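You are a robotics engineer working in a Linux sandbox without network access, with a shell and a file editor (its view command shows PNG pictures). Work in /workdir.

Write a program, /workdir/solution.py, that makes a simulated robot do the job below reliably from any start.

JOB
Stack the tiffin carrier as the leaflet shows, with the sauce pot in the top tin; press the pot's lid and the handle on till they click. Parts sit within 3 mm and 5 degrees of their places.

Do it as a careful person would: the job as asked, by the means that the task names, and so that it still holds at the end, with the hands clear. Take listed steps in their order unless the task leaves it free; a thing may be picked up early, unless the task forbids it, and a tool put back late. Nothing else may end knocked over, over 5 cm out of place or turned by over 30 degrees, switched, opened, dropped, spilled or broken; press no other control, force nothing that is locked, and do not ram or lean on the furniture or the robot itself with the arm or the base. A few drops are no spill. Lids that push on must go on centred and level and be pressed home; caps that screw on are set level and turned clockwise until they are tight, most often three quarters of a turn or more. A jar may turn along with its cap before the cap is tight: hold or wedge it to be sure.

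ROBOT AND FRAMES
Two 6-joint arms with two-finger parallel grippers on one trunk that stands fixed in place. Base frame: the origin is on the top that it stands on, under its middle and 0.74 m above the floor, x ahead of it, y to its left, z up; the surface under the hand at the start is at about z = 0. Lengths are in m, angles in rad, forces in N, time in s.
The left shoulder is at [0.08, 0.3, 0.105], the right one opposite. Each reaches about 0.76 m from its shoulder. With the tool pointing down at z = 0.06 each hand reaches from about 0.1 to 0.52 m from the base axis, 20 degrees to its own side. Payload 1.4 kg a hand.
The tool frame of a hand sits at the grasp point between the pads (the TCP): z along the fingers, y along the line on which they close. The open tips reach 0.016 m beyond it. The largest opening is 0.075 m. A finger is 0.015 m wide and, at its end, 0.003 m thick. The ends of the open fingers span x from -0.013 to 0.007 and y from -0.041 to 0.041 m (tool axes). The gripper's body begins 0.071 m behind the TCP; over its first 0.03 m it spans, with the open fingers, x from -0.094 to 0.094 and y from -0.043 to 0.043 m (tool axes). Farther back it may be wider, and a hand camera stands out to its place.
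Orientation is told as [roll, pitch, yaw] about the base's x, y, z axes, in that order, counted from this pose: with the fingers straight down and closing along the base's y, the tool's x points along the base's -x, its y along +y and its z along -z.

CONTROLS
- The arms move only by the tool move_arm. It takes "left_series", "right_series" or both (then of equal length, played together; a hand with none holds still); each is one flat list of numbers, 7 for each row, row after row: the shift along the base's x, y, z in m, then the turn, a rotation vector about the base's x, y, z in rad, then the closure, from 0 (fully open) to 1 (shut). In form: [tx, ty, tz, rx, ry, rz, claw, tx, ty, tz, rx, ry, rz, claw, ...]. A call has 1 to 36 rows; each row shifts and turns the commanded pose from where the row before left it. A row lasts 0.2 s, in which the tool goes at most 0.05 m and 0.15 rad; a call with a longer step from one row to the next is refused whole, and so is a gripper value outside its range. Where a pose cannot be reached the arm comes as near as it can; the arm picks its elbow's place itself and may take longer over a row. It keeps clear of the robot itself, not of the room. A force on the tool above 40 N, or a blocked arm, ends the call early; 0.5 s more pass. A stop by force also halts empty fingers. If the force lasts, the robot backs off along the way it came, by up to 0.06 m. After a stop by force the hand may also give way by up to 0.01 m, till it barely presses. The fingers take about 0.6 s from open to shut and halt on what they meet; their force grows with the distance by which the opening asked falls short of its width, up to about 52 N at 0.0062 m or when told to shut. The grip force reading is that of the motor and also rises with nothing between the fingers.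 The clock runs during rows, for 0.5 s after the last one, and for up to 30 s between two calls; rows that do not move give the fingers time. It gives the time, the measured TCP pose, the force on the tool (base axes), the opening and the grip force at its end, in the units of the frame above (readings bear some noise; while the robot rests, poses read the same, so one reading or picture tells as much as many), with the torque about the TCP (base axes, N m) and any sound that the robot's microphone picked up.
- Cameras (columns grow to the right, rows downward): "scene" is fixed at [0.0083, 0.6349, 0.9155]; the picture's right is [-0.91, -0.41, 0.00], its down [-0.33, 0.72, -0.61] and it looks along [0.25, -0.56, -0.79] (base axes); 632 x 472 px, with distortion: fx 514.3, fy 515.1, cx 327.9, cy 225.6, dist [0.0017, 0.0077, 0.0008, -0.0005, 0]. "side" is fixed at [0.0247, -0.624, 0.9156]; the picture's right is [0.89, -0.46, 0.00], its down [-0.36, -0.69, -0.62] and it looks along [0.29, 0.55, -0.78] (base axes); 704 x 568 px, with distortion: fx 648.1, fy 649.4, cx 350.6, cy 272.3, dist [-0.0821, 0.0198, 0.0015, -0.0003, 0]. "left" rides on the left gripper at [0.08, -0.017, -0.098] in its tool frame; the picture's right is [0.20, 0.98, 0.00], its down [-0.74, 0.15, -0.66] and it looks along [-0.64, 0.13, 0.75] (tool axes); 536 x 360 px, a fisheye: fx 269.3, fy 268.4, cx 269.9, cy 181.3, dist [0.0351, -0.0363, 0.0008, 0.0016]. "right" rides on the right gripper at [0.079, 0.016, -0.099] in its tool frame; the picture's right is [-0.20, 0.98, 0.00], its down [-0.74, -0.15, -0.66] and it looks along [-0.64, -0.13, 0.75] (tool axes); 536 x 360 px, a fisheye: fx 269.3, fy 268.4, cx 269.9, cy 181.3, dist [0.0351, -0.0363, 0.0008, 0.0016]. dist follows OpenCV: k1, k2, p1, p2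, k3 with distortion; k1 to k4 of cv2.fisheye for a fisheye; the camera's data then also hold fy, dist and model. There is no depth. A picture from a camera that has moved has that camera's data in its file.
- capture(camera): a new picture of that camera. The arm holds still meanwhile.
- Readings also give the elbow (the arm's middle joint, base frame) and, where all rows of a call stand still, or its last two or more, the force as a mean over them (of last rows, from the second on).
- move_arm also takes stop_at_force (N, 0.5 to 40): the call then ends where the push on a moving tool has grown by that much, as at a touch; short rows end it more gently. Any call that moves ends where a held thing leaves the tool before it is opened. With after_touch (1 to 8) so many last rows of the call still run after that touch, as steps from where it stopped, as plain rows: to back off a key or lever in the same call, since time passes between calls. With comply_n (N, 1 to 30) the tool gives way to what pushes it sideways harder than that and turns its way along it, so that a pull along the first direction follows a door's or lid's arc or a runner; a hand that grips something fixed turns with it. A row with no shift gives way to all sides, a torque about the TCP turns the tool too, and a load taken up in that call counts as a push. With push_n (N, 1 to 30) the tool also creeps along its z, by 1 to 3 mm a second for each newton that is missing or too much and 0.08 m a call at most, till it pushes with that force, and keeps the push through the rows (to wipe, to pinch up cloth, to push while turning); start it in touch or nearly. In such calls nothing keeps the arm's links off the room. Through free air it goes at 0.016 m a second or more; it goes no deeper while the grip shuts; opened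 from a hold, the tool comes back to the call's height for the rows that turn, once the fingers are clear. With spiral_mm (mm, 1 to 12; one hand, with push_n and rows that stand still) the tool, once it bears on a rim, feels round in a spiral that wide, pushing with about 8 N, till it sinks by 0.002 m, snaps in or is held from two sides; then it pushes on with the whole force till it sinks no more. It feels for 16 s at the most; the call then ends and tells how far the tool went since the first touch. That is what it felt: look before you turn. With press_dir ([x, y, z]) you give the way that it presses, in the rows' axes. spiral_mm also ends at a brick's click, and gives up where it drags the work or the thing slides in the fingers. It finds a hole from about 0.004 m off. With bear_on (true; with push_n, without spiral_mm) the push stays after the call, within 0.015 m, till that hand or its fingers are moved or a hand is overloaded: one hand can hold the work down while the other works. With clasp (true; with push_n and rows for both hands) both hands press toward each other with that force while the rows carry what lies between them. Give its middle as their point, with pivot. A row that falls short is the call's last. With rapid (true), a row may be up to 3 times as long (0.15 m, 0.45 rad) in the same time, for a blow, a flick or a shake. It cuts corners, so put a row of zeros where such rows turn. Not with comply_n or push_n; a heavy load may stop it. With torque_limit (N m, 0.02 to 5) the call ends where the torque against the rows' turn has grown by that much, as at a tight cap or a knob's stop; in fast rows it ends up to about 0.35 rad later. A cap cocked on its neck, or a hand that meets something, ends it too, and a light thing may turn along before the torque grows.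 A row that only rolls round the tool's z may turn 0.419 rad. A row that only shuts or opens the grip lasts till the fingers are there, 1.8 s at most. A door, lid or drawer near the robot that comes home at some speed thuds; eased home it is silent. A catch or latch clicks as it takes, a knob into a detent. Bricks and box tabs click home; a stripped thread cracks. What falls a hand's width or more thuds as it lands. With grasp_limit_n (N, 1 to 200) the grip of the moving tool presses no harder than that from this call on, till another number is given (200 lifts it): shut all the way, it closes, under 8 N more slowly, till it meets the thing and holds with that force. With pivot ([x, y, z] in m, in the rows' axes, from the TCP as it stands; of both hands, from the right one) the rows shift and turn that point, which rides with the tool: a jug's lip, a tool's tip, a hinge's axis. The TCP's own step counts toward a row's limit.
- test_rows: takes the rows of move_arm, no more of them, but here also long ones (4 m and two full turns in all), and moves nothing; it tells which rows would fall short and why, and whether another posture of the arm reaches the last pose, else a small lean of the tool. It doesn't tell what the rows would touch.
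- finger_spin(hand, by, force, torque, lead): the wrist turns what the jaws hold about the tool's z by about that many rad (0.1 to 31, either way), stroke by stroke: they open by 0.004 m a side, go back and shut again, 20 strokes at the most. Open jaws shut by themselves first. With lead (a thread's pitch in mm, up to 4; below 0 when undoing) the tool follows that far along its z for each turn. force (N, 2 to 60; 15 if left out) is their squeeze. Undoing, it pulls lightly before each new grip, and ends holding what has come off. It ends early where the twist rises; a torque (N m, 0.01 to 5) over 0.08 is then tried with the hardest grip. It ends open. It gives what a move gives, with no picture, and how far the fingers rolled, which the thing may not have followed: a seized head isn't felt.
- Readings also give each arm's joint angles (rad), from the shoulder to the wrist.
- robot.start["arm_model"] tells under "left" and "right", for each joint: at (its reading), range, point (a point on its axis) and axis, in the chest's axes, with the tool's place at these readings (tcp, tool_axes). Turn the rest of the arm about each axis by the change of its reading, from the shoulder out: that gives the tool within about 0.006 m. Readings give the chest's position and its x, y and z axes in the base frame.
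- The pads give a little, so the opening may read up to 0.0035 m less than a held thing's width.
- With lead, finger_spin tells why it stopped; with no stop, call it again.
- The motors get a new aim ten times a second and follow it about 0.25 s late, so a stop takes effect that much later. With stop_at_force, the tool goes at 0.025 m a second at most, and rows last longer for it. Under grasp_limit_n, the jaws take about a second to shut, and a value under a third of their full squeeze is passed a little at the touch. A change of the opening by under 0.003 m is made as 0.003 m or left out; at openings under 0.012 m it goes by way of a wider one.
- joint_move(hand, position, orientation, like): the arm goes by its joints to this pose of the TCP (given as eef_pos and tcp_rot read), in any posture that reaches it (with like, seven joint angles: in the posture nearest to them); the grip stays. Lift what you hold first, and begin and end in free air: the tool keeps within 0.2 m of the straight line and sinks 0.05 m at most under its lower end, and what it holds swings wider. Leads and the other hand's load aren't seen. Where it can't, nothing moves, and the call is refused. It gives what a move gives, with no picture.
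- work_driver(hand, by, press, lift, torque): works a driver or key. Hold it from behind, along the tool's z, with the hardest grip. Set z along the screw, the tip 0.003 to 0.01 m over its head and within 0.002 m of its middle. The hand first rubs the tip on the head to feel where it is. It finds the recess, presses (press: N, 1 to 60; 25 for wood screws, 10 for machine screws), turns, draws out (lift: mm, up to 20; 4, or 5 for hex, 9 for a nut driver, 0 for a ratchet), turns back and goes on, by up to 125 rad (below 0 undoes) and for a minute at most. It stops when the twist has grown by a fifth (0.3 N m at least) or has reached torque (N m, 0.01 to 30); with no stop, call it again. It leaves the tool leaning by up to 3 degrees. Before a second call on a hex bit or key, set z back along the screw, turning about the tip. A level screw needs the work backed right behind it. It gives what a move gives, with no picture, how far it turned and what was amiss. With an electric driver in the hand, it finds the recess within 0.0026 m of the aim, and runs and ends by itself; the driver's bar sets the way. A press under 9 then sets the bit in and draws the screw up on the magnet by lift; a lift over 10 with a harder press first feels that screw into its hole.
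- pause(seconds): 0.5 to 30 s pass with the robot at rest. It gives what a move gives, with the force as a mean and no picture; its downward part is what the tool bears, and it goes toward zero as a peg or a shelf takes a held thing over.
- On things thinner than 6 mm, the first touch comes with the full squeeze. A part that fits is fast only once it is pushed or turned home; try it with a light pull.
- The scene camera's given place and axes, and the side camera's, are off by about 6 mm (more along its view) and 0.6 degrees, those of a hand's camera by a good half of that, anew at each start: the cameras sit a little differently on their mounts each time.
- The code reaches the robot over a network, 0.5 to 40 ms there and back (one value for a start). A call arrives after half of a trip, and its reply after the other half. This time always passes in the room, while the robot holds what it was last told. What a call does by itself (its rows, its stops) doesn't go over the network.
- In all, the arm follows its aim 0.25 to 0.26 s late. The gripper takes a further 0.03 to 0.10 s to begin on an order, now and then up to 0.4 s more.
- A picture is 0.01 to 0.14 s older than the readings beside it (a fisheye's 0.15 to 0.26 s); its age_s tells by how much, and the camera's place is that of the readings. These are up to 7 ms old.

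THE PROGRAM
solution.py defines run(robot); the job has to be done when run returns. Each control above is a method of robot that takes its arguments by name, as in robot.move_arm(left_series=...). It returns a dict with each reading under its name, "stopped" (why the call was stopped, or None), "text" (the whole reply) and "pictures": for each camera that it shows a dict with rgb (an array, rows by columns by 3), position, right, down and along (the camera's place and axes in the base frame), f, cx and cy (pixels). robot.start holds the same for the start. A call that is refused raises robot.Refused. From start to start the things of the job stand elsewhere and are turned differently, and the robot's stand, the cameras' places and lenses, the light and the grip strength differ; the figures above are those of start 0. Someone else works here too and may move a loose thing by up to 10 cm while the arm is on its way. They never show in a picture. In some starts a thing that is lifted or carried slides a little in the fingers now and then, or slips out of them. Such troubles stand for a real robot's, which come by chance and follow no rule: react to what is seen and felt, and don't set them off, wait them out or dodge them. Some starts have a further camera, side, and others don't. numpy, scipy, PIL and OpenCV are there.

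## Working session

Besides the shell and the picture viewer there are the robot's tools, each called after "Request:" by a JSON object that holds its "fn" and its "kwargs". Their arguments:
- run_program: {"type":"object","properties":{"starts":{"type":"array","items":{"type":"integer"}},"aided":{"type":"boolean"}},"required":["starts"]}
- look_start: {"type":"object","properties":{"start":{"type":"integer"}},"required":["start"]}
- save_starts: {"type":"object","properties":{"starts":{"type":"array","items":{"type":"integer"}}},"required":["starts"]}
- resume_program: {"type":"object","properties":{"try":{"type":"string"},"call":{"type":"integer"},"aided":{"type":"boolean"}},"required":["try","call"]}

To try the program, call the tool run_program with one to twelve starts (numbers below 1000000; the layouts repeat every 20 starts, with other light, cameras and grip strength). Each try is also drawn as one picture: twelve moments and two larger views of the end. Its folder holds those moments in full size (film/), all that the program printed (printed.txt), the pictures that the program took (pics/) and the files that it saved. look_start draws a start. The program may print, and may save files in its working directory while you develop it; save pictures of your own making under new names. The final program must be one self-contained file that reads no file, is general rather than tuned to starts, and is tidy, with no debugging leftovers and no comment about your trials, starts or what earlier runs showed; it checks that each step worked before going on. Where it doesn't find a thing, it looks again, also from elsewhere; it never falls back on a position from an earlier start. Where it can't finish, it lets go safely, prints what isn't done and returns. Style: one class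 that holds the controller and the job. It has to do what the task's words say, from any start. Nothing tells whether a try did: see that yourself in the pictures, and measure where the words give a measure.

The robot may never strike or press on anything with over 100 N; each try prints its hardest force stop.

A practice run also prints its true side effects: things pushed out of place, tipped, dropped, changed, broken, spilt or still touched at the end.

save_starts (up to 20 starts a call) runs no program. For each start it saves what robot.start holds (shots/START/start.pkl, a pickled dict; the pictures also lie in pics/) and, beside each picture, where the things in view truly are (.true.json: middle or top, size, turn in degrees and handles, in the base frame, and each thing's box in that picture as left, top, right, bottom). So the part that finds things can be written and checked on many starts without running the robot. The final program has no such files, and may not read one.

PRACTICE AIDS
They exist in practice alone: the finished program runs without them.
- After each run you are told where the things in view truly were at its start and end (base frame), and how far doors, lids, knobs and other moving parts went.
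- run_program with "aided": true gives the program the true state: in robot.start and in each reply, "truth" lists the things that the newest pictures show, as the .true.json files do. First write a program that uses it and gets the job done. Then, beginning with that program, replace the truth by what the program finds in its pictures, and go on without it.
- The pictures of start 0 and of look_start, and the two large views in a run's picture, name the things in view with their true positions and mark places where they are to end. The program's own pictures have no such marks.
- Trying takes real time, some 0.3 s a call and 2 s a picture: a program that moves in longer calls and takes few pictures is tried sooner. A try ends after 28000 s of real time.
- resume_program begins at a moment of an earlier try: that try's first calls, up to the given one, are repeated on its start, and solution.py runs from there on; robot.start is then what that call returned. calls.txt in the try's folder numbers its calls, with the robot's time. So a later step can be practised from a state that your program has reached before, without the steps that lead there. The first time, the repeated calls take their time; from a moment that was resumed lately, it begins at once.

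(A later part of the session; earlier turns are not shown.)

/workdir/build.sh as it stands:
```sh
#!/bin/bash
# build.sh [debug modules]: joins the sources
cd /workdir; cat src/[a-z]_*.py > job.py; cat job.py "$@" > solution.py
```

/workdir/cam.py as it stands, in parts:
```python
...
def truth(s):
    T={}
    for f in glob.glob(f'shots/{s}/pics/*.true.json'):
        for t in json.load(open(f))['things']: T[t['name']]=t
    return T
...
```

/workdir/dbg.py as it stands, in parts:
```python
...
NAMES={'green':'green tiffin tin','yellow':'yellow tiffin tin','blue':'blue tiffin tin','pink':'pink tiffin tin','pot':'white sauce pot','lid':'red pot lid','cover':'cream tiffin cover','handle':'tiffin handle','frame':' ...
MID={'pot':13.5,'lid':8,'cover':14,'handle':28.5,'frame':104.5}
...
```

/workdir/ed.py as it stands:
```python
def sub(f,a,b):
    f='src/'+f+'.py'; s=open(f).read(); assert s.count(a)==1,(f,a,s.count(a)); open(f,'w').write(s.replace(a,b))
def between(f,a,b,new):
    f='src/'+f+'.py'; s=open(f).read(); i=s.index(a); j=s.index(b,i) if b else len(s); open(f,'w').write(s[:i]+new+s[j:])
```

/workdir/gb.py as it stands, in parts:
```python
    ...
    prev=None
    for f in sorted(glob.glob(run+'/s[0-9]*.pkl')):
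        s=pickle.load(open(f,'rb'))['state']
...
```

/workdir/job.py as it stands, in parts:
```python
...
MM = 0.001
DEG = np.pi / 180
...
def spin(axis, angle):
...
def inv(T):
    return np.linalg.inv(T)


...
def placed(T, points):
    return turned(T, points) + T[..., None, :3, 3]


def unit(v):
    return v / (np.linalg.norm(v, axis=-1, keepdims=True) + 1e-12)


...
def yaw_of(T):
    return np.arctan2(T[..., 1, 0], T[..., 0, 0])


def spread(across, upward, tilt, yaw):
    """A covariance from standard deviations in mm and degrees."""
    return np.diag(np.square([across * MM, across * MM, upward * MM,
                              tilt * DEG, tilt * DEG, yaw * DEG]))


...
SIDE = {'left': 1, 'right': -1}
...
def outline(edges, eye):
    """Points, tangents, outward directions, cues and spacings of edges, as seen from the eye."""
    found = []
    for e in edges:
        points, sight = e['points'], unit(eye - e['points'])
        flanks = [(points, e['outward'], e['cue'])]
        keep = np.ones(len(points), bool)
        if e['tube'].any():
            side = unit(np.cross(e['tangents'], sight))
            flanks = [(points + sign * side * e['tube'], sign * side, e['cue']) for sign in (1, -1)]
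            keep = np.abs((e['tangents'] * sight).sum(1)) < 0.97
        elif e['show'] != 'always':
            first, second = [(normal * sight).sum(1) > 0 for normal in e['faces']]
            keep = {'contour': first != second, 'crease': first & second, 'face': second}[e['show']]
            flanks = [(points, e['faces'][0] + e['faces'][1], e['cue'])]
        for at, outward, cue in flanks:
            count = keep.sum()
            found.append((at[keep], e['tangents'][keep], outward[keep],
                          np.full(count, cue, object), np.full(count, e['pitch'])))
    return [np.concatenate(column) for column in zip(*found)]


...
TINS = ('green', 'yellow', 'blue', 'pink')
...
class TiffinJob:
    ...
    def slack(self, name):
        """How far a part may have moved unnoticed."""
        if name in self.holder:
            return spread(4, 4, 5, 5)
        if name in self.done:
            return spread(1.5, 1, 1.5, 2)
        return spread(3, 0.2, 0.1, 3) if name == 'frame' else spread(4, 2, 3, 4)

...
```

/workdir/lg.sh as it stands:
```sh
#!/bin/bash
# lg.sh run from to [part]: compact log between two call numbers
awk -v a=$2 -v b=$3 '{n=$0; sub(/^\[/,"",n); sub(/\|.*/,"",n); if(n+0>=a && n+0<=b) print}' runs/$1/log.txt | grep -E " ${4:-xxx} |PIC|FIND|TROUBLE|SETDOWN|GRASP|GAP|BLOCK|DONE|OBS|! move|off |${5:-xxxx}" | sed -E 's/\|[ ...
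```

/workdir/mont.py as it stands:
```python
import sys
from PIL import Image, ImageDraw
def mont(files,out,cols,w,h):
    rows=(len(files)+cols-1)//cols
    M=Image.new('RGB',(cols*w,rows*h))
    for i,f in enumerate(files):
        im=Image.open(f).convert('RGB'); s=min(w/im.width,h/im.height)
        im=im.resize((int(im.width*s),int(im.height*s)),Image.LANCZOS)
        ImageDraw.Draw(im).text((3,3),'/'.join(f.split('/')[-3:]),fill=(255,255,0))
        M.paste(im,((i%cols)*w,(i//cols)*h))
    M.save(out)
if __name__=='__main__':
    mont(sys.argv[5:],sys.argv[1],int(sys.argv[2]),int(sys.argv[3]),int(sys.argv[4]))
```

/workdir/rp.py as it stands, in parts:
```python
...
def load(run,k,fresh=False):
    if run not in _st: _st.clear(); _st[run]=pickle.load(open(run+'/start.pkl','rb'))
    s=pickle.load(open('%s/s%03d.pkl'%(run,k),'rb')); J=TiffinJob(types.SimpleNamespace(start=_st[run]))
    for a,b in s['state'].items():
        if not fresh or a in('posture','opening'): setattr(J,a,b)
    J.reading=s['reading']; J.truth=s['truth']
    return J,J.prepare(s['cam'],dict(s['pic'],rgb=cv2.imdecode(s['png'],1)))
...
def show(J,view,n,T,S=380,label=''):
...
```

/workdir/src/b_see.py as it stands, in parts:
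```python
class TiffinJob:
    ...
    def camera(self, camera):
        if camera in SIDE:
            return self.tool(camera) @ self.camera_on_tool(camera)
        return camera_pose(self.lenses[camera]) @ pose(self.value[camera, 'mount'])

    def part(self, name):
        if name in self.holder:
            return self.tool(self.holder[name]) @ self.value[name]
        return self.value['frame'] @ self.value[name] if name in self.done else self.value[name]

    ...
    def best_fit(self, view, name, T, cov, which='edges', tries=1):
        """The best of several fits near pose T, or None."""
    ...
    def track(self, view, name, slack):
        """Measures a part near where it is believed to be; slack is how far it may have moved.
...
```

```bash
cd /workdir && W=130 ./lg.sh 025_start352 55 160 green "frame|creep" | head -120
```

```text
[56] creep 2 [-0. -0.5 0.3 -0.1 0.2 -0.1] [ 0.3 0.1 -0.2]
[57] PIC 13 right [57] green sup 0.89 sh 0.65 sur 2 e[ 0.5 -2.5 -0.8] y-0.7 t1/0
[57] creep 0 [-0.7 -1. 0.2 -0. 0.2 -0.1] [ 0.3 0.1 -0.2]
[59] creep 2 [ 0.2 -0.6 -0.1 0. -0.3 0.4] [0.3 0.2 0.3]
[61] GAP 0.0037 force 52 [ 0.4 -0.2 -0.2]
[64] PIC 14 right [64] green sup 0.74 sh 0.63 sur 8 e[ 0.7 -2.7 1.2] y-0.6 t4/4
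[67] OBS ['left', 'right']
[73] PIC 15 left [73] green sup 0.66 sh 0.70 sur 8 e[3.4 7.8 1.1] y-0.6 t1/1
[73] frame sup 0.78 sh 0.92 sur 10 e[ 5.6 2. -0.5] y-0.6 t0/0
[74] PIC 16 right [74] green sup 0.74 sh 0.62 sur 2 e[ 4.3 7.8 -0.1] y-0.4 t2/1
[76] creep 2 [-0.2 0.7 -0. -0.1 -0.4 -0.1] [-0.5 -1.5 -2.7]
[85] creep 9 [ 0.1 -0. -0.5 -0.2 0.1 -0.1] [ 0.5 0.6 -1.6]
[86] PIC 17 left [86] green sup 0.72 sh 0.67 sur 15 e[ 2.3 10.7 0.8] y-0.4 t1/0
[86] frame sup 0.76 sh 0.90 sur 3 e[ 5.4 2.3 -0.5] y-0.7 t0/0
[87] PIC 18 right [87] green sup 0.74 sh 0.61 sur 1 e[ 2.7 10.7 0.6] y-0.3 t1/0
[87] off green h184: 4.9 1.1 t0.7 [ 0.5 0.6 -1.6] ([0.356, 0.096, 0.219], 90.0, 0) ([0.355, 0.1, 0.113], -90.0)
[96] creep 9 [-0.6 -0.4 0.2 0.1 -0.1 -0.1] [-1. -0.2 -3.3]
[97] PIC 19 left [97] green sup 0.63 sh 0.67 sur 2 e[ 2.6 11.2 -0.3] y-0.7 t0/1
[97] frame sup 0.78 sh 0.90 sur 1 e[ 5.3 2.3 -0.5] y-0.7 t0/0
[98] PIC 20 right [98] green sup 0.70 sh 0.61 sur 1 e[ 2.6 10.9 -0.3] y-0.6 t0/1
[98] off green h184: 0.8 0.2 t0.2 [-1. -0.2 -3.3] ([0.358, 0.092, 0.219], 90.0, 1) ([0.355, 0.1, 0.113], -90.0)
[112] creep 14 [-1.3 -0.6 -4.2 -0.7 0.5 0.2] [-1. -0.6 1.8]
[113] PIC 21 left [113] green sup 0.66 sh 0.66 sur 21 e[ 3.6 5.3 -0.9] y-1.5 t2/2
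[113] frame sup 0.78 sh 0.88 sur 0 e[5.3 2.1 0.5] y-0.7 t0/0
[114] PIC 22 right [114] green sup 0.74 sh 0.61 sur 38 e[4. 5.1 0.1] y-1.6 t2/2
[114] off green h170: 4.6 7.5 t2.4 [-1. -0.6 1.8] ([0.359, 0.094, 0.212], 90.0, 2) ([0.355, 0.1, 0.112], -90.0)
[126] creep 12 [-0.5 0. -2.1 -0.2 0.3 0.2] [ 0.3 -0.8 -2.5]
[127] PIC 23 left [127] frame sup 0.82 sh 0.81 sur 97 e[ 6.1 1.7 -0.4] y-0.3 t0/1
[128] PIC 24 right [128] green sup 0.72 sh 0.55 sur 498 e[2.3 6.8 0.7] y-0.7 t5/6
[128] frame sup 0.73 sh 0.33 sur 11 e[ 5.2 2.6 -0.4] y-0.4 t0/1
[128] off green h139: 10.2 -1.0 t5.3 [ 0.3 -0.8 -2.5] ([0.359, 0.096, 0.173], 88.0, 6) ([0.349, 0.1, 0.113], -92.0)
[128] TROUBLE the green tin sticks on the rods
[128] off green h0: 10.2 138.0 t5.3 [ 0.3 -0.8 -2.5] ([0.359, 0.096, 0.173], 88.0, 6) ([0.349, 0.1, 0.113], -92.0)
[137] creep 9 [ 1.6 -1. 0.7 -0.2 -0.4 -0.2] [ 0.4 1.2 -3.6]
[144] ! move_arm {'right hand out of reach, approached as far as the arm can': 'row 4 (row 4: joint 4 at its end (1 is at the shou
[146] creep 9 [ 0.9 -1.1 0.1 -1.3 0.4 -0.2] [-0.8 0. -3.8]
[152] creep 6 [ 1.3 1.7 -0.5 0.1 0.1 0.1] [-0.5 -0.1 -3.1]
[153] PIC 25 right [153] green sup 0.84 sh 0.60 sur 35 e[ 4.2 6. -0. ] y-1.3 t1/2
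[153] SETDOWN
[153] GRASP green right take 0.93 both 0.93 lean 45
[153] GRASP green right take 0.98 both 0.98 lean 36
[153] GRASP green right take 0.91 both 0.89 lean 39
[153] GRASP green right take 0.98 both 0.98 lean 36
[153] GRASP green right take 0.90 both 0.90 lean 45
[153] GRASP green right take 0.99 both 0.98 lean 39
[153] GRASP green right take 0.90 both 0.89 lean 39
[153] GRASP green right take 0.94 both 0.94 lean 36
[153] GRASP green right take 0.98 both 0.98 lean 39
[153] GRASP green right take 0.92 both 0.92 lean 36
```

```bash
cd /workdir && W=130 ./lg.sh 025_start338 625 690 lid | head -60; echo ------; W=130 ./lg.sh 025_start340 455 505 "(lid|pot)" | head -50; echo -----; grep -A12 -B8 "arm was blocked" runs/025_start339/log.txt | cut -c1-260
```

```text
[626] ! move_arm {'head pan, tilt': [-0.063, 0.962]}
[629] PIC 120 right [629] lid sup 0.96 sh 1.00 sur 6 e[-7.3 4.8 -0.7] t2/0
[630] ! move_arm {'head pan, tilt': [-0.063, 0.962]}
[632] ! move_arm {'head pan, tilt': [-0.063, 0.962]}
[634] PIC 121 right [634] lid sup 0.96 sh 1.00 sur 13 e[-6.9 4.6 -0.9] t1/0
[635] ! move_arm {'head pan, tilt': [-0.063, 0.962]}
[637] ! move_arm {'head pan, tilt': [-0.063, 0.962]}
[638] GAP 0.0473 force 55 [-0.1 0.2 1.4]
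[639] ! move_arm {'head pan, tilt': [-0.063, 0.962]}
[641] PIC 122 right [641] lid sup 0.96 sh 0.68 sur 0 e[-5.8 5.2 -0.1] t1/0
[642] ! move_arm {'head pan, tilt': [-0.063, 0.962]}
[643] ! move_arm {'head pan, tilt': [-0.063, 0.962]}
[644] OBS ['left', 'right']
[645] ! move_arm {'head pan, tilt': [-0.063, 0.962]}
[646] ! move_arm {'head pan, tilt': [-0.063, 0.962]}
[648] PIC 123 left [648] lid sup 0.78 sh 0.41 sur 3 e[-3.8 7.4 -0.2] t0/1
[649] PIC 124 right [649] lid sup 0.87 sh 0.70 sur 2 e[-3.8 7. -0.1] t0/1
[650] ! move_arm {'head pan, tilt': [-0.063, 0.962]}
[653] ! move_arm {'head pan, tilt': [-0.063, 0.962]}
[655] ! move_arm {'head pan, tilt': [-0.063, 0.962]}
[658] ! move_arm {'head pan, tilt': [-0.063, 0.962]}
[660] ! move_arm {'head pan, tilt': [-0.063, 0.962]}
[664] ! move_arm {'head pan, tilt': [-0.063, 0.962]}
[666] PIC 125 left [666] lid sup 0.87 sh 0.64 sur 9 e[-3.3 5.3 0.1] t0/1
[667] PIC 126 right [667] lid sup 0.88 sh 0.70 sur 0 e[-3.4 5.3 0.2] t0/1
[667] off lid h33: 1.8 -0.5 t0.3 [ 1.5 -0.1 -0.6] ([0.404, 0.049, 0.199], 13.0, 1) ([0.405, 0.05, 0.113], -90.0)
[667] TROUBLE the lid part has turned in the fingers
[667] off lid h0: 1.8 32.5 t0.3 [ 1.5 -0.1 -0.6] ([0.404, 0.049, 0.199], 13.0, 1) ([0.405, 0.05, 0.113], -90.0)
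[668] ! move_arm {'head pan, tilt': [-0.063, 0.962]}
[670] PIC 127 right [670] lid sup 0.82 sh 0.70 sur 1 e[-4.4 7.1 -0.9] t1/2
[670] SETDOWN
[670] GRASP lid right take 0.93 both 0.45 lean 30
[670] GRASP lid right take 0.95 both 0.45 lean 30
[670] GRASP lid left take 0.87 both 0.47 lean 25
[670] GRASP lid right take 0.97 both 0.45 lean 30
[670] GRASP lid left take 0.99 both 0.47 lean 30
[670] GRASP lid right take 0.92 both 0.45 lean 30
[670] GRASP lid left take 0.96 both 0.47 lean 25
[670] GRASP lid right take 0.97 both 0.45 lean 35
[670] GRASP lid right take 0.92 both 0.45 lean 35
[670] GRASP lid right take 0.94 both 0.45 lean 30
[671] ! move_arm {'head pan, tilt': [-0.063, 0.962]}
[673] ! move_arm {'head pan, tilt': [-0.063, 0.962]}
[674] ! move_arm {'head pan, tilt': [-0.063, 0.962]}
[675] ! move_arm {'head pan, tilt': [-0.063, 0.962]}
[677] ! move_arm {'head pan, tilt': [-0.063, 0.962]}
[679] ! move_arm {'head pan, tilt': [-0.063, 0.962]}
[681] ! move_arm {'head pan, tilt': [-0.063, 0.962]}
[683] ! move_arm {'head pan, tilt': [-0.063, 0.962]}
[686] ! move_arm {'head pan, tilt': [-0.063, 0.962]}
[688] ! move_arm {'head pan, tilt': [-0.063, 0.962]}
[690] ! move_arm {'head pan, tilt': [-0.063, 0.962]}
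------
[458] PIC 106 right [458] pot sup 0.64 sh 0.31 sur 1 e[-5.8 0.8 -0.9] t1/0
[459] PIC 107 left [459] pot sup 0.72 sh 0.66 sur 8 e[-5.9 0.7 -1. ] t1/0
[459] off pot h0: 0.9 0.2 t0.9 ([0.354, 0.002, 0.156], -9.0, 0) ([0.355, 0.0, 0.113], -90.0)
[459] DONE pot ([0.354, 0.002, 0.156], -9.0, 0, [0.142, 0.169])
[459] FIND lid
[465] PIC 108 right [465] lid sup 0.96 sh 1.00 sur 11 e[-2.5 2.7 -2.3] t2/0
[465] GRASP lid right take 0.98 both 0.43 lean 20
[470] PIC 109 right [470] lid sup 0.93 sh 1.00 sur 6 e[-0.5 3.7 -2.2] t1/0
[474] PIC 110 right [474] lid sup 0.92 sh 1.00 sur 5 e[-0.2 3.9 -2.2] t1/0
[483] GAP 0.0475 force 52 [ 0.1 -0.3 -0.8]
[486] PIC 111 right [486] lid sup 0.96 sh 0.69 sur 1 e[ 0.1 4.7 -1.9] t1/0
[486] SETDOWN
[486] GRASP lid left take 0.98 both 0.49 lean 30
[486] GRASP lid left take 0.99 both 0.47 lean 35
[486] GRASP lid right take 0.93 both 0.47 lean 30
[486] GRASP lid left take 0.98 both 0.49 lean 30
[486] GRASP lid right take 0.95 both 0.47 lean 30
[486] GRASP lid right take 0.99 both 0.47 lean 30
[486] GRASP lid right take 0.99 both 0.47 lean 30
[486] GRASP lid right take 0.97 both 0.47 lean 30
[486] GRASP lid right take 0.98 both 0.47 lean 30
[486] GRASP lid right take 0.99 both 0.47 lean 30
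-----
[747|1516]      cover sup 0.77 sh 0.56 sur 3 e[-2.6 10.  -0.5] t0/0
[747|1516]      pink sup 0.77 sh 0.28 sur 9 e[-2.9 10.  -0.2] y0.3 t1/0
[747|1517]      handle sup 0.63 sh 0.56 sur 5 e[-3.3 10.  -0.6] y0.5 t1/1
[747|1517]   off handle h2: 0.4 -1.6 t1.2 [-1.  -0.7  0. ] ([0.405, 0.1, 0.235], 90.0, 1) ([0.405, 0.1, 0.113], -90.0)
[750|1537]   push [ 0.   0.1  5.2 -0.2  0.1  0. ] [391.2 102.2 249.4] [ 0.98  0.17  2.28 -0.93  0.54  1.45] {'lid'}
[752|1552]   push [ 0.7  0.7 10.4 -0.2  0.2 -0. ] [390.6 102.2 245. ] [ 0.98  0.2   2.31 -0.81  0.55  1.43] {'lid'}
[754|1566]   push [ 0.5  0.8 14.1 -0.   0.   0. ] [390.8 102.7 242.3] [ 0.97  0.23  2.34 -0.69  0.55  1.41] {'lid'}
[756|1579]   push [ 1.4  2.1 17.1  0.2 -0.1  0. ] [390.1 104.4 233.9] [ 0.98  0.25  2.36 -0.58  0.55  1.39] {'lid'}
[757|1589]    ! move_arm {'stopped': 'stopped in row 11 (right hand): the arm was blocked; the commanded pose is now the measured one', 'heard': 'snap', 'stops so far': 1, 'stopped in row 11 (right hand)': 'the arm was blocked; the commanded pose is now the me
[758|1592]    ! pause {'stops so far': 1}
[759|1596]    ! pause {'stops so far': 1}
[760|1599]    ! pause {'stops so far': 1}
[760|1599]   push [-2.  -2.8  2.1 -0.4 -0.4 -0.1] [390.1 102.  249.8] [ 0.98  0.29  2.38 -0.46  0.54  1.38] {'handle', 'lid'}
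[760|1599] PRESS {'handle', 'lid'}
[761|1600] PIC 156 left
[761|1600]      cover sup 0.84 sh 0.49 sur 1 e[-2.5 10.2 -0.4] t0/0
[761|1600]      pink sup 0.80 sh 0.46 sur 7 e[-2.4 10.8 -1.2] y0.4 t1/0
[761|1600]      blue sup 0.75 sh 0.36 sur 7 e[-3.2 10.5 -1.2] y1.0 t1/0
[761|1600]      handle sup 0.61 sh 0.70 sur 3 e[-3.9 10.2 -0.6] y-0.5 t1/0
[761|1601]      frame sup 0.76 sh 0.36 sur 1 e[-3.5 10.7 -0.4] y0.9 t0/0
[762|1604] PIC 157 right
```

```bash
cd /workdir && python mont.py v/m.png 2 900 604 runs/025_start352/o017.jpg runs/025_start352/o018.jpg runs/025_start352/o019.jpg runs/025_start352/o021.jpg; sed -n 1,200p runs/025_start352/log.txt | grep -E "PIC|frame|green" | head -50 | cut -c1-100
```

```text
[5|9] PIC 1 scene
[6|12] PIC 2 side
[10|21] PIC 3 left
[13|33] PIC 4 left
[13|35]      NEW frame sup 0.90 sh 0.80 e[23.   8.  -0.5] y-0.5 t0/0
[18|44] PIC 5 right
[21|52] PIC 6 right
[21|55]      NEW green sup 0.83 sh 0.75 e[-1.3 -0.   1.2] y-3.4 t3/0
[26|67] PIC 7 left
[26|67]      frame sup 0.88 sh 0.91 sur 11 e[17.5  4.4 -0.5] y-0.4 t0/0
[32|76] PIC 8 right
[32|77]      frame sup 0.82 sh 0.98 sur 6 e[ 9.4  3.3 -0.5] y-0.4 t0/0
[37|85] PIC 9 left
[37|85]      frame sup 0.82 sh 0.65 sur 2 e[ 8.3  0.5 -0.4] y-0.6 t0/0
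[40|94] PIC 10 left
[40|94] FIND green
[47|104] PIC 11 right
[47|104]      green sup 0.85 sh 0.73 sur 0 e[ 2.4 -0.9 -0.5] y-0.5 t1/0
[47|104] GRASP green right take 0.98 both 0.98 lean 36
[54|111] PIC 12 right
[54|111]      green sup 0.86 sh 0.67 sur 1 e[ 0.8 -1.9 -0.8] y-0.7 t1/0
[57|114] PIC 13 right
[57|114]      green sup 0.89 sh 0.65 sur 2 e[ 0.5 -2.5 -0.8] y-0.7 t1/0
[64|127] PIC 14 right
[64|128]      green sup 0.74 sh 0.63 sur 8 e[ 0.7 -2.7  1.2] y-0.6 t4/4
[73|162] PIC 15 left
[73|162]      green sup 0.66 sh 0.70 sur 8 e[3.4 7.8 1.1] y-0.6 t1/1
[73|162]      frame sup 0.78 sh 0.92 sur 10 e[ 5.6  2.  -0.5] y-0.6 t0/0
[74|163] PIC 16 right
[74|164]      green sup 0.74 sh 0.62 sur 2 e[ 4.3  7.8 -0.1] y-0.4 t2/1
[86|183] PIC 17 left
[86|183]      green sup 0.72 sh 0.67 sur 15 e[ 2.3 10.7  0.8] y-0.4 t1/0
[86|183]      frame sup 0.76 sh 0.90 sur 3 e[ 5.4  2.3 -0.5] y-0.7 t0/0
[87|185] PIC 18 right
[87|185]      green sup 0.74 sh 0.61 sur 1 e[ 2.7 10.7  0.6] y-0.3 t1/0
[87|185]   off green h184: 4.9 1.1 t0.7 [ 0.5  0.6 -1.6] ([0.356, 0.096, 0.219], 90.0, 0) ([0.355, 0
[97|198] PIC 19 left
[97|198]      green sup 0.63 sh 0.67 sur 2 e[ 2.6 11.2 -0.3] y-0.7 t0/1
[97|198]      frame sup 0.78 sh 0.90 sur 1 e[ 5.3  2.3 -0.5] y-0.7 t0/0
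[98|200] PIC 20 right
[98|200]      green sup 0.70 sh 0.61 sur 1 e[ 2.6 10.9 -0.3] y-0.6 t0/1
[98|200]   off green h184: 0.8 0.2 t0.2 [-1.  -0.2 -3.3] ([0.358, 0.092, 0.219], 90.0, 1) ([0.355, 0
[113|242] PIC 21 left
[113|242]      green sup 0.66 sh 0.66 sur 21 e[ 3.6  5.3 -0.9] y-1.5 t2/2
[113|242]      frame sup 0.78 sh 0.88 sur 0 e[5.3 2.1 0.5] y-0.7 t0/0
[114|245] PIC 22 right
[114|245]      green sup 0.74 sh 0.61 sur 38 e[4.  5.1 0.1] y-1.6 t2/2
[114|245]   off green h170: 4.6 7.5 t2.4 [-1.  -0.6  1.8] ([0.359, 0.094, 0.212], 90.0, 2) ([0.355, 
[127|302] PIC 23 left
[127|303]      frame sup 0.82 sh 0.81 sur 97 e[ 6.1  1.7 -0.4] y-0.3 t0/1
```

View /workdir/v/m.png

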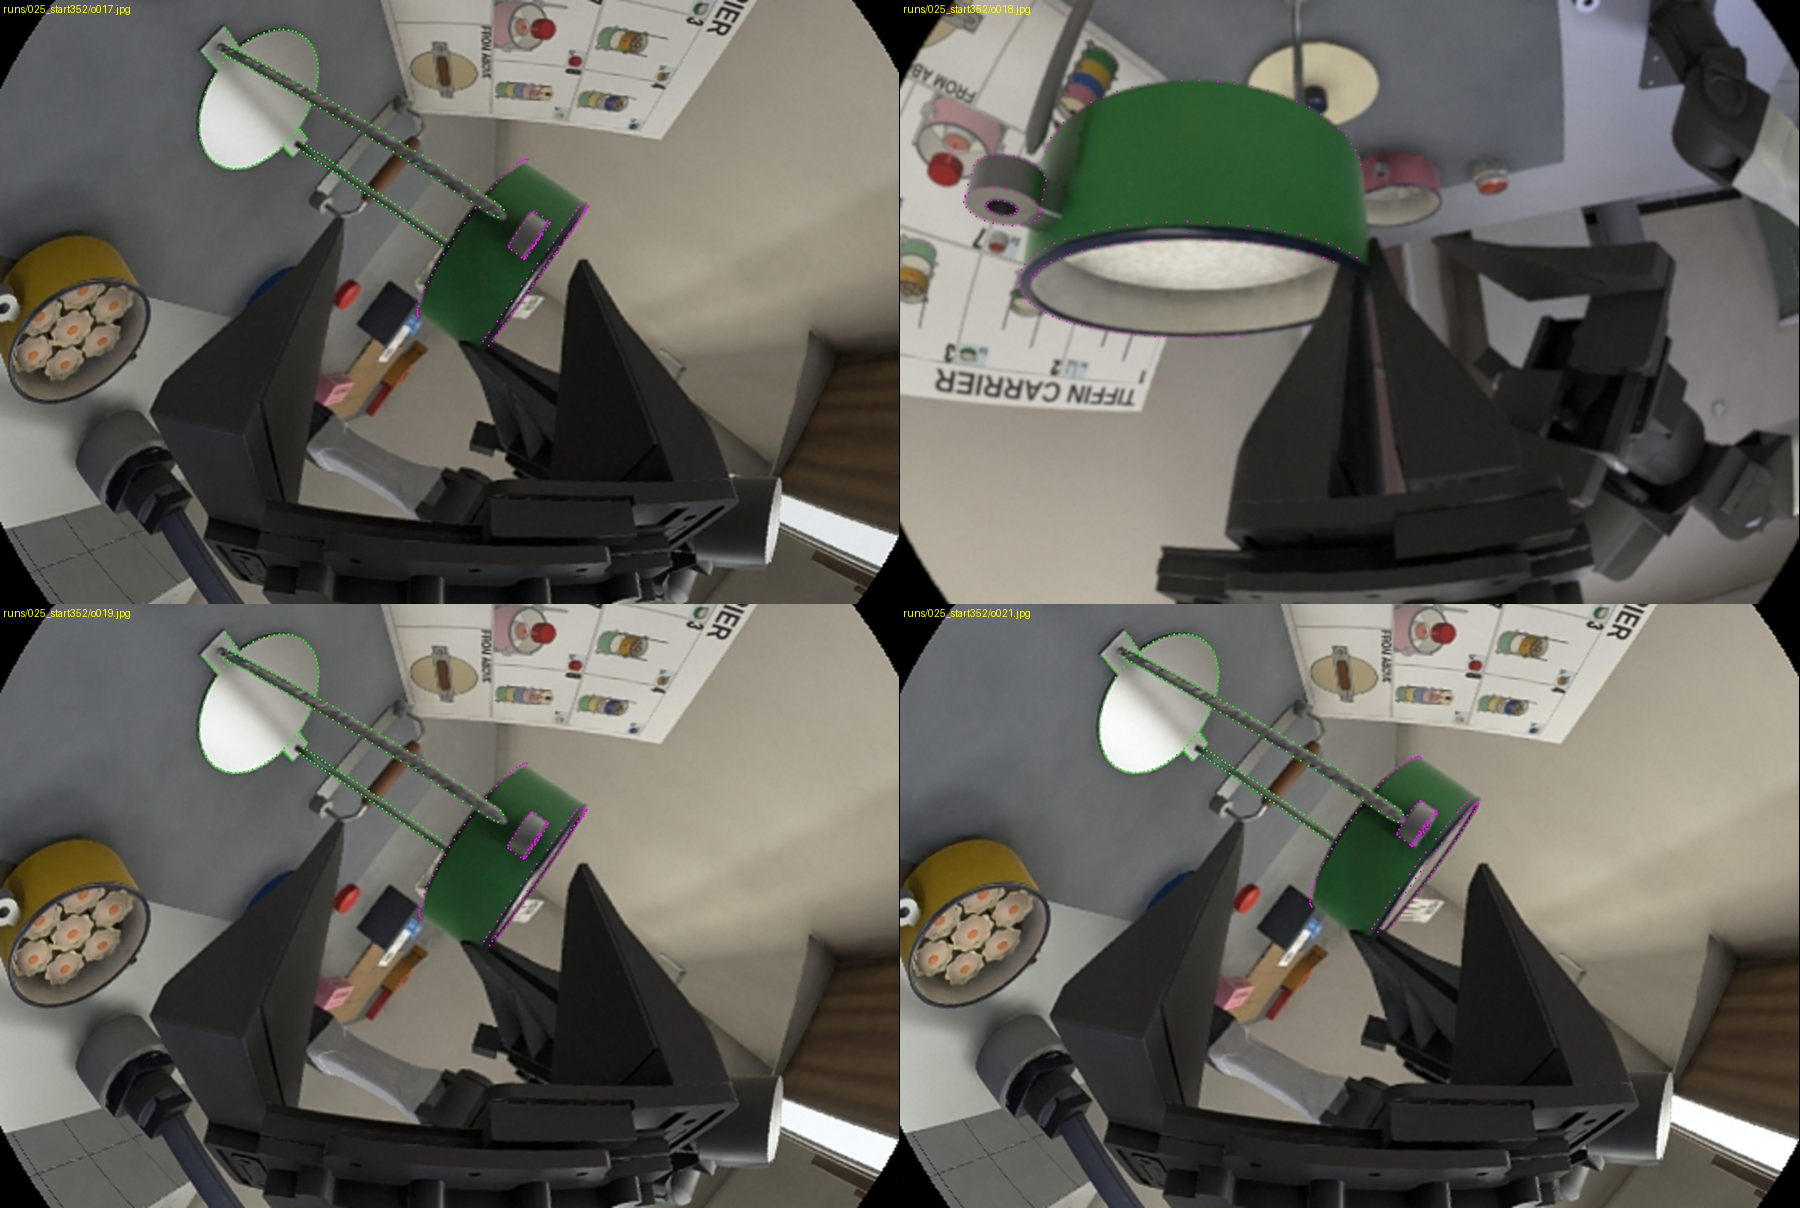

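```bash
cd /workdir && export OMP_NUM_THREADS=1 && cat > t1.py <<'E'
from rp import *
ims=[]
for k in (15,17,19):
    J,v=load('runs/025_start352',k)
    T=inv(J.camera('left'))@J.part('green')
    ims.append(show(J,v,'green',T,600,'prior %d'%k))
    J.track(v,'frame',J.slack('frame'))
    # truth relative to the frame
    tf=np.array(J.truth[NAMES['frame']]['centre']); tg=np.array(J.truth[NAMES['green']]['centre'])
    P=J.part('green').copy(); cf=placed(J.part('frame'),np.array([[0,0,.1045]]))[0]; cg=placed(P,np.array([[0,0,.0225]]))[0]
    P[:3,3]+=(tg-tf)-(cg-cf)
    T=inv(J.camera('left'))@P
    for cov in (spread(1,1,1,1),spread(5,5,2,2)):
        f=J.best_fit(v,'green',T,cov,tries=3)
        print(k,f['support'],((J.camera('left')@f['pose']-P)[:3,3]/MM).round(1),((J.camera('left')@f['measured']-P)[:3,3]/MM).round(1), np.sqrt(np.diag(inv(f['weight'].T@f['weight'])))[:3]/MM)
    ims.append(show(J,v,'green',f['pose'],600,'from truth'))
cv2.imwrite('v/m.png',np.vstack([np.hstack(ims[::2]),np.hstack(ims[1::2])])[...,::-1])
E
python t1.py; sed -n 283,340p src/b_see.py
```

```text
15 0.5541602811414793 [-0.5  0.9  0.2] [-0.5  1.1  0.2] [1.02075847 0.3261963  0.22238673]
15 0.6530541157223783 [-1.5  6.4  0.7] [-1.5  6.4  0.7] [0.72060193 0.26299435 0.22425806]
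17 0.6397841926228003 [-0.2  0.6  1. ] [-1.   2.1  1. ] [2.08947283 1.66052181 0.22546486]
17 0.7206969752203806 [-5.8 10.2  1.3] [-6.1 10.3  1.3] [0.83734812 1.37431169 0.22246273]
19 0.6061224486994795 [-0.6  0.4 -0.8] [-1.2  0.3 -0.8] [0.90445519 0.86782853 0.22878038]
19 0.631266715710293 [ 0.2 -1.3 -0.8] [ 0.1 -1.3 -0.8] [0.95349548 0.61476857 0.22768823]
        blur = 3 if reach > 8 else 2 if reach > 2.5 else 1
        starts = draw(seen, np.zeros(6), 1.4 * cov, int(np.clip(1500 * reach, 1000, 9000)), blur)[:400]
        for _ in range(tries):
            best = T @ pose(starts[0])
            for size, sharper in ((2.5, 2), (1.6, 1), (1.0, 1), (0.5, 0))[2 * (blur == 1):]:
                local = self.samples(view, name, best, which) if size in (2.5, 1.0) else local
                if len(local['uv']) < 12:
                    break
                tight = inv(prior + 6 * local['slope'].T @ local['slope'] / len(local['uv']) / size ** 2 / 2)
                step = draw(local, step_of(inv(T) @ best), tight, 900, sharper)[:3].mean(0)
                best, local = best @ pose(step), dict(local, uv=local['uv'] + local['motion'] @ step)
            else:
                yield best
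            for taken in (starts[0], step_of(inv(T) @ best)):
                starts = starts[np.square((starts - taken) @ seen['slope'].T).mean(1) > 2.5 ** 2]
            if not len(starts):
                return

    def match(self, view, seen, reach):
        """For each sample, the offset of the best edge along its normal, its strength, and
        whether it runs the right way."""
        normals, tangents = seen['normals'][:, None], seen['normals'][:, None, ::-1] * [1, -1]
        offsets = np.arange(-reach - 1, reach + 1.01, 0.25)
        line = seen['uv'][:, None] + normals * offsets[:, None]
        lines = [cv2.remap(view['channels'], (line + k * tangents).astype(np.float32), None,
                           cv2.INTER_LINEAR, borderMode=cv2.BORDER_REPLICATE) for k in (-1.2, 0, 1.2)]
        profile, offsets = sum(lines) / 3, offsets[4:-4]
        change, askew = (profile[:, 6:] - profile[:, :-6]) / 1.5, (lines[2] - lines[0])[:, 4:-4] / 2.4
        strength = np.zeros(change.shape[:2])
        for cue in set(seen['cues']):
            strength[seen['cues'] == cue] = self.response(change[seen['cues'] == cue], cue)
        left, middle, right = strength[:, :-2], strength[:, 1:-1], strength[:, 2:]
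        peaks = np.where((middle >= left) & (middle > right), middle, 0).clip(0)
        at = np.arange(len(line)), (np.sqrt(peaks) * np.exp(-0.5 * (offsets / reach) ** 2)).argmax(1)
        bend = np.minimum(left[at] - 2 * middle[at] + right[at], -1e-6)
        true_way = np.linalg.norm(askew[at], axis=1) < 0.45 * np.linalg.norm(change[:, 1:-1][at], axis=1) + 0.004
        return offsets[at[1]] + (0.125 * (left[at] - right[at]) / bend).clip(-0.2, 0.2), peaks[at], true_way

    def support(self, view, seen):
        """The share of the samples that lie on an edge."""
        if not len(seen['uv']):
            return 0.0
        offset, strength, true_way = self.match(view, seen, 1.5)
        return ((np.abs(offset) < 1) & (strength > 0.014) & true_way) @ seen['weights'] / (seen['weights'].sum() + 2)

    def refine(self, view, name, T, cov, which='edges'):
        """Fits the outline to a fraction of a pixel. Gives the pose, its weight matrix, the share
        of the visible outline that lies on an edge and the share that is visible."""
        start, prior = T, inv(cov)
        for reach in (2.5, 2.0, 1.5):
            seen = self.samples(view, name, T, which)
            if len(seen['uv']) < 12:
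                return None
            offset, strength, true_way = self.match(view, seen, reach)
            trust = seen['weights'] * (0.3 + 0.7 * true_way) * strength ** 2 / (strength ** 2 + 0.03 ** 2) / 0.6 ** 2
            change, slope = np.zeros(6), seen['slope']
            for _ in range(5):
                weights = trust / (1 + np.square((offset - slope @ change) / (0.3 * reach))) ** 2
```

View /workdir/v/m.png

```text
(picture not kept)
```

```bash
cd /workdir && export OMP_NUM_THREADS=1 && cat > rel.py <<'E'
# single-picture fits, relative to the frame's fit, against the truth
from rp import *
import sys,collections
runs=sorted(glob.glob('runs/025*'))[int(sys.argv[2])::2]
res=collections.defaultdict(list)
def mid(n,T): return placed(T,np.array([[0,0,MID.get(n,22.5)]])*MM)[0]
for run in runs:
    for f in sorted(glob.glob(run+'/s[0-9]*.pkl')):
        k=int(f[-7:-4]); s=pickle.load(open(f,'rb')); st=s['state']
        if s['cam'] not in SIDE or not st['holder'] or 'frame' not in st['value']: continue
        n,h=next(iter(st['holder'].items()))
        if h==s['cam'] or n not in TINS: continue
        t=s['truth'].get(NAMES[n]); tf=s['truth'].get(NAMES['frame'])
        if not t or t['at']!=s['call'] or tf['at']!=s['call']: continue
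        if np.linalg.norm(np.subtract(t['centre'],tf['centre'])[:2])>0.08: continue
        J,v=load(run,k); C=J.camera(s['cam'])
        ff=J.best_fit(v,'frame',inv(C)@J.part('frame'),spread(2,1,.5,1),tries=2)
        if not ff or ff['support']<0.65 or ff['share']<0.45: continue
        F=C@ff['pose']; R=(spin('z',((yaw_of(F)/DEG-tf['yaw']+90)%180-90)*DEG))[:3,:3]; R=F[:3,:3]@spin('z',-yaw_of(F))[:3,:3]@R
        want=mid('frame',F)+R@np.subtract(t['centre'],tf['centre'])
        P=J.part(n).copy(); P[:3,3]+=want-mid(n,P)
        ft=J.best_fit(v,n,inv(C)@P,spread(3,3,2,2),tries=3)
        if not ft or ft['share']<0.3: continue
        e=(mid(n,C@ft['pose'])-want)/MM; d=unit(want-C[:3,3]); el=np.arcsin(-d[2])/DEG
        print(run[-3:],k,n,'%.0f %.3f %.2f %.2f %.1f %.1f'%(el,np.linalg.norm(want-C[:3,3]),ft['support'],ft['share'],e@d,np.linalg.norm(e-d*(e@d))),flush=True)
E
cat > relsum.py <<'E'
import sys,numpy as np
for f in sys.argv[1:]:
    a=np.array([[float(x) for x in l.split()[3:]] for i in '01' for l in open(f+i)])
    print(f,len(a))
    for lo,hi in ((-20,12),(12,20),(20,30),(30,45),(45,90)):
        b=a[(a[:,0]>=lo)&(a[:,0]<hi)]
        if len(b): print('  el %d-%d n%d dist %.2f sup %.2f sh %.2f depth %.1f +- %.1f (max %.1f) across %.1f'%(lo,hi,len(b),b[:,1].mean(),b[:,2].mean(),b[:,3].mean(),b[:,4].mean(),b[:,4].std(),np.abs(b[:,4]).max(),b[:,5].mean()))
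E
(python rel.py x 0 > rel_old0 & python rel.py x 1 > rel_old1; wait); cat > e3.py <<'E'
from ed import *
sub('a_geo','''            side = unit(np.cross(e['tangents'], sight))
            flanks = [(points + sign * side * e['tube'], sign * side, e['cue']) for sign in (1, -1)]
            keep = np.abs((e['tangents'] * sight).sum(1)) < 0.97
''','''            across = np.cross(e['tangents'], eye - points)
            near = (e['tube'] / (np.linalg.norm(across, axis=1, keepdims=True) + 1e-9)).clip(0, 1)
            side, front = unit(across), unit(np.cross(across, e['tangents']))
            flanks = [(points + e['tube'] * (sign * side * np.sqrt(1 - near ** 2) + front * near), sign * side, e['cue'])
                      for sign in (1, -1)]
            keep = (np.abs((e['tangents'] * sight).sum(1)) < 0.97) & (near[:, 0] < 0.8)
''')
E
python e3.py; ./build.sh dbg.py x1.py; (python rel.py x 0 > rel_new0 & python rel.py x 1 > rel_new1; wait); python relsum.py rel_old rel_new
```

```text
rel_old 183
  el -20-12 n100 dist 0.28 sup 0.68 sh 0.64 depth -2.3 +- 2.7 (max 10.3) across 1.2
  el 12-20 n29 dist 0.29 sup 0.76 sh 0.57 depth -0.2 +- 1.8 (max 3.4) across 1.0
  el 20-30 n33 dist 0.31 sup 0.81 sh 0.56 depth 0.2 +- 2.0 (max 4.2) across 0.8
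  el 30-45 n21 dist 0.33 sup 0.82 sh 0.58 depth -0.5 +- 1.2 (max 2.5) across 1.1
rel_new 188
  el -20-12 n101 dist 0.28 sup 0.68 sh 0.64 depth 0.4 +- 2.9 (max 9.8) across 1.2
  el 12-20 n32 dist 0.29 sup 0.78 sh 0.58 depth 1.1 +- 1.9 (max 3.6) across 1.2
  el 20-30 n34 dist 0.31 sup 0.82 sh 0.55 depth 0.7 +- 1.8 (max 5.0) across 0.9
  el 30-45 n21 dist 0.33 sup 0.83 sh 0.58 depth -0.2 +- 1.1 (max 3.0) across 1.0
```

```bash
cd /workdir && export OMP_NUM_THREADS=1 && cat rel_new0 rel_new1 | awk '$4<12 && ($8>4.5||$8<-4.5)' | head -20; cat > t2.py <<'E'
from rp import *
import sys
ims=[]
rows=[l.split() for i in '01' for l in open('rel_new'+i)]
rows=[r for r in rows if float(r[3])<12 and abs(float(r[7]))>4.5]
seen=set()
for r in rows:
    if (r[0],r[2]) in seen: continue
    seen.add((r[0],r[2]))
    J,v=load('runs/025_start'+r[0],int(r[1])); n=r[2]; C=J.camera(v['camera'])
    f=J.best_fit(v,n,inv(C)@J.part(n),spread(3,3,2,2),tries=3)
    ims.append(show(J,v,n,f['pose'],600,' '.join(r)))
ims=(ims+[ims[0]*0]*6)[:6]
cv2.imwrite('v/m.png',np.vstack([np.hstack(ims[:3]),np.hstack(ims[3:])])[...,::-1])
E
python t2.py
```

```text
323 41 yellow 8 0.225 0.88 0.46 -5.1 1.4
323 65 blue 9 0.288 0.78 0.57 4.6 1.2
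337 59 blue 6 0.277 0.69 0.60 -5.0 2.3
339 44 yellow 6 0.288 0.61 0.68 -8.0 2.3
352 17 green 6 0.267 0.75 0.68 -8.3 2.5
352 87 blue 5 0.282 0.66 0.67 -5.9 1.6
352 89 blue 5 0.283 0.74 0.67 -7.9 1.7
338 18 green 6 0.280 0.78 0.65 -9.8 2.6
338 75 blue 9 0.294 0.67 0.57 4.6 0.7
338 89 pink 6 0.297 0.60 0.72 -7.4 1.6
355 40 yellow 4 0.269 0.61 0.71 -4.6 0.7
```

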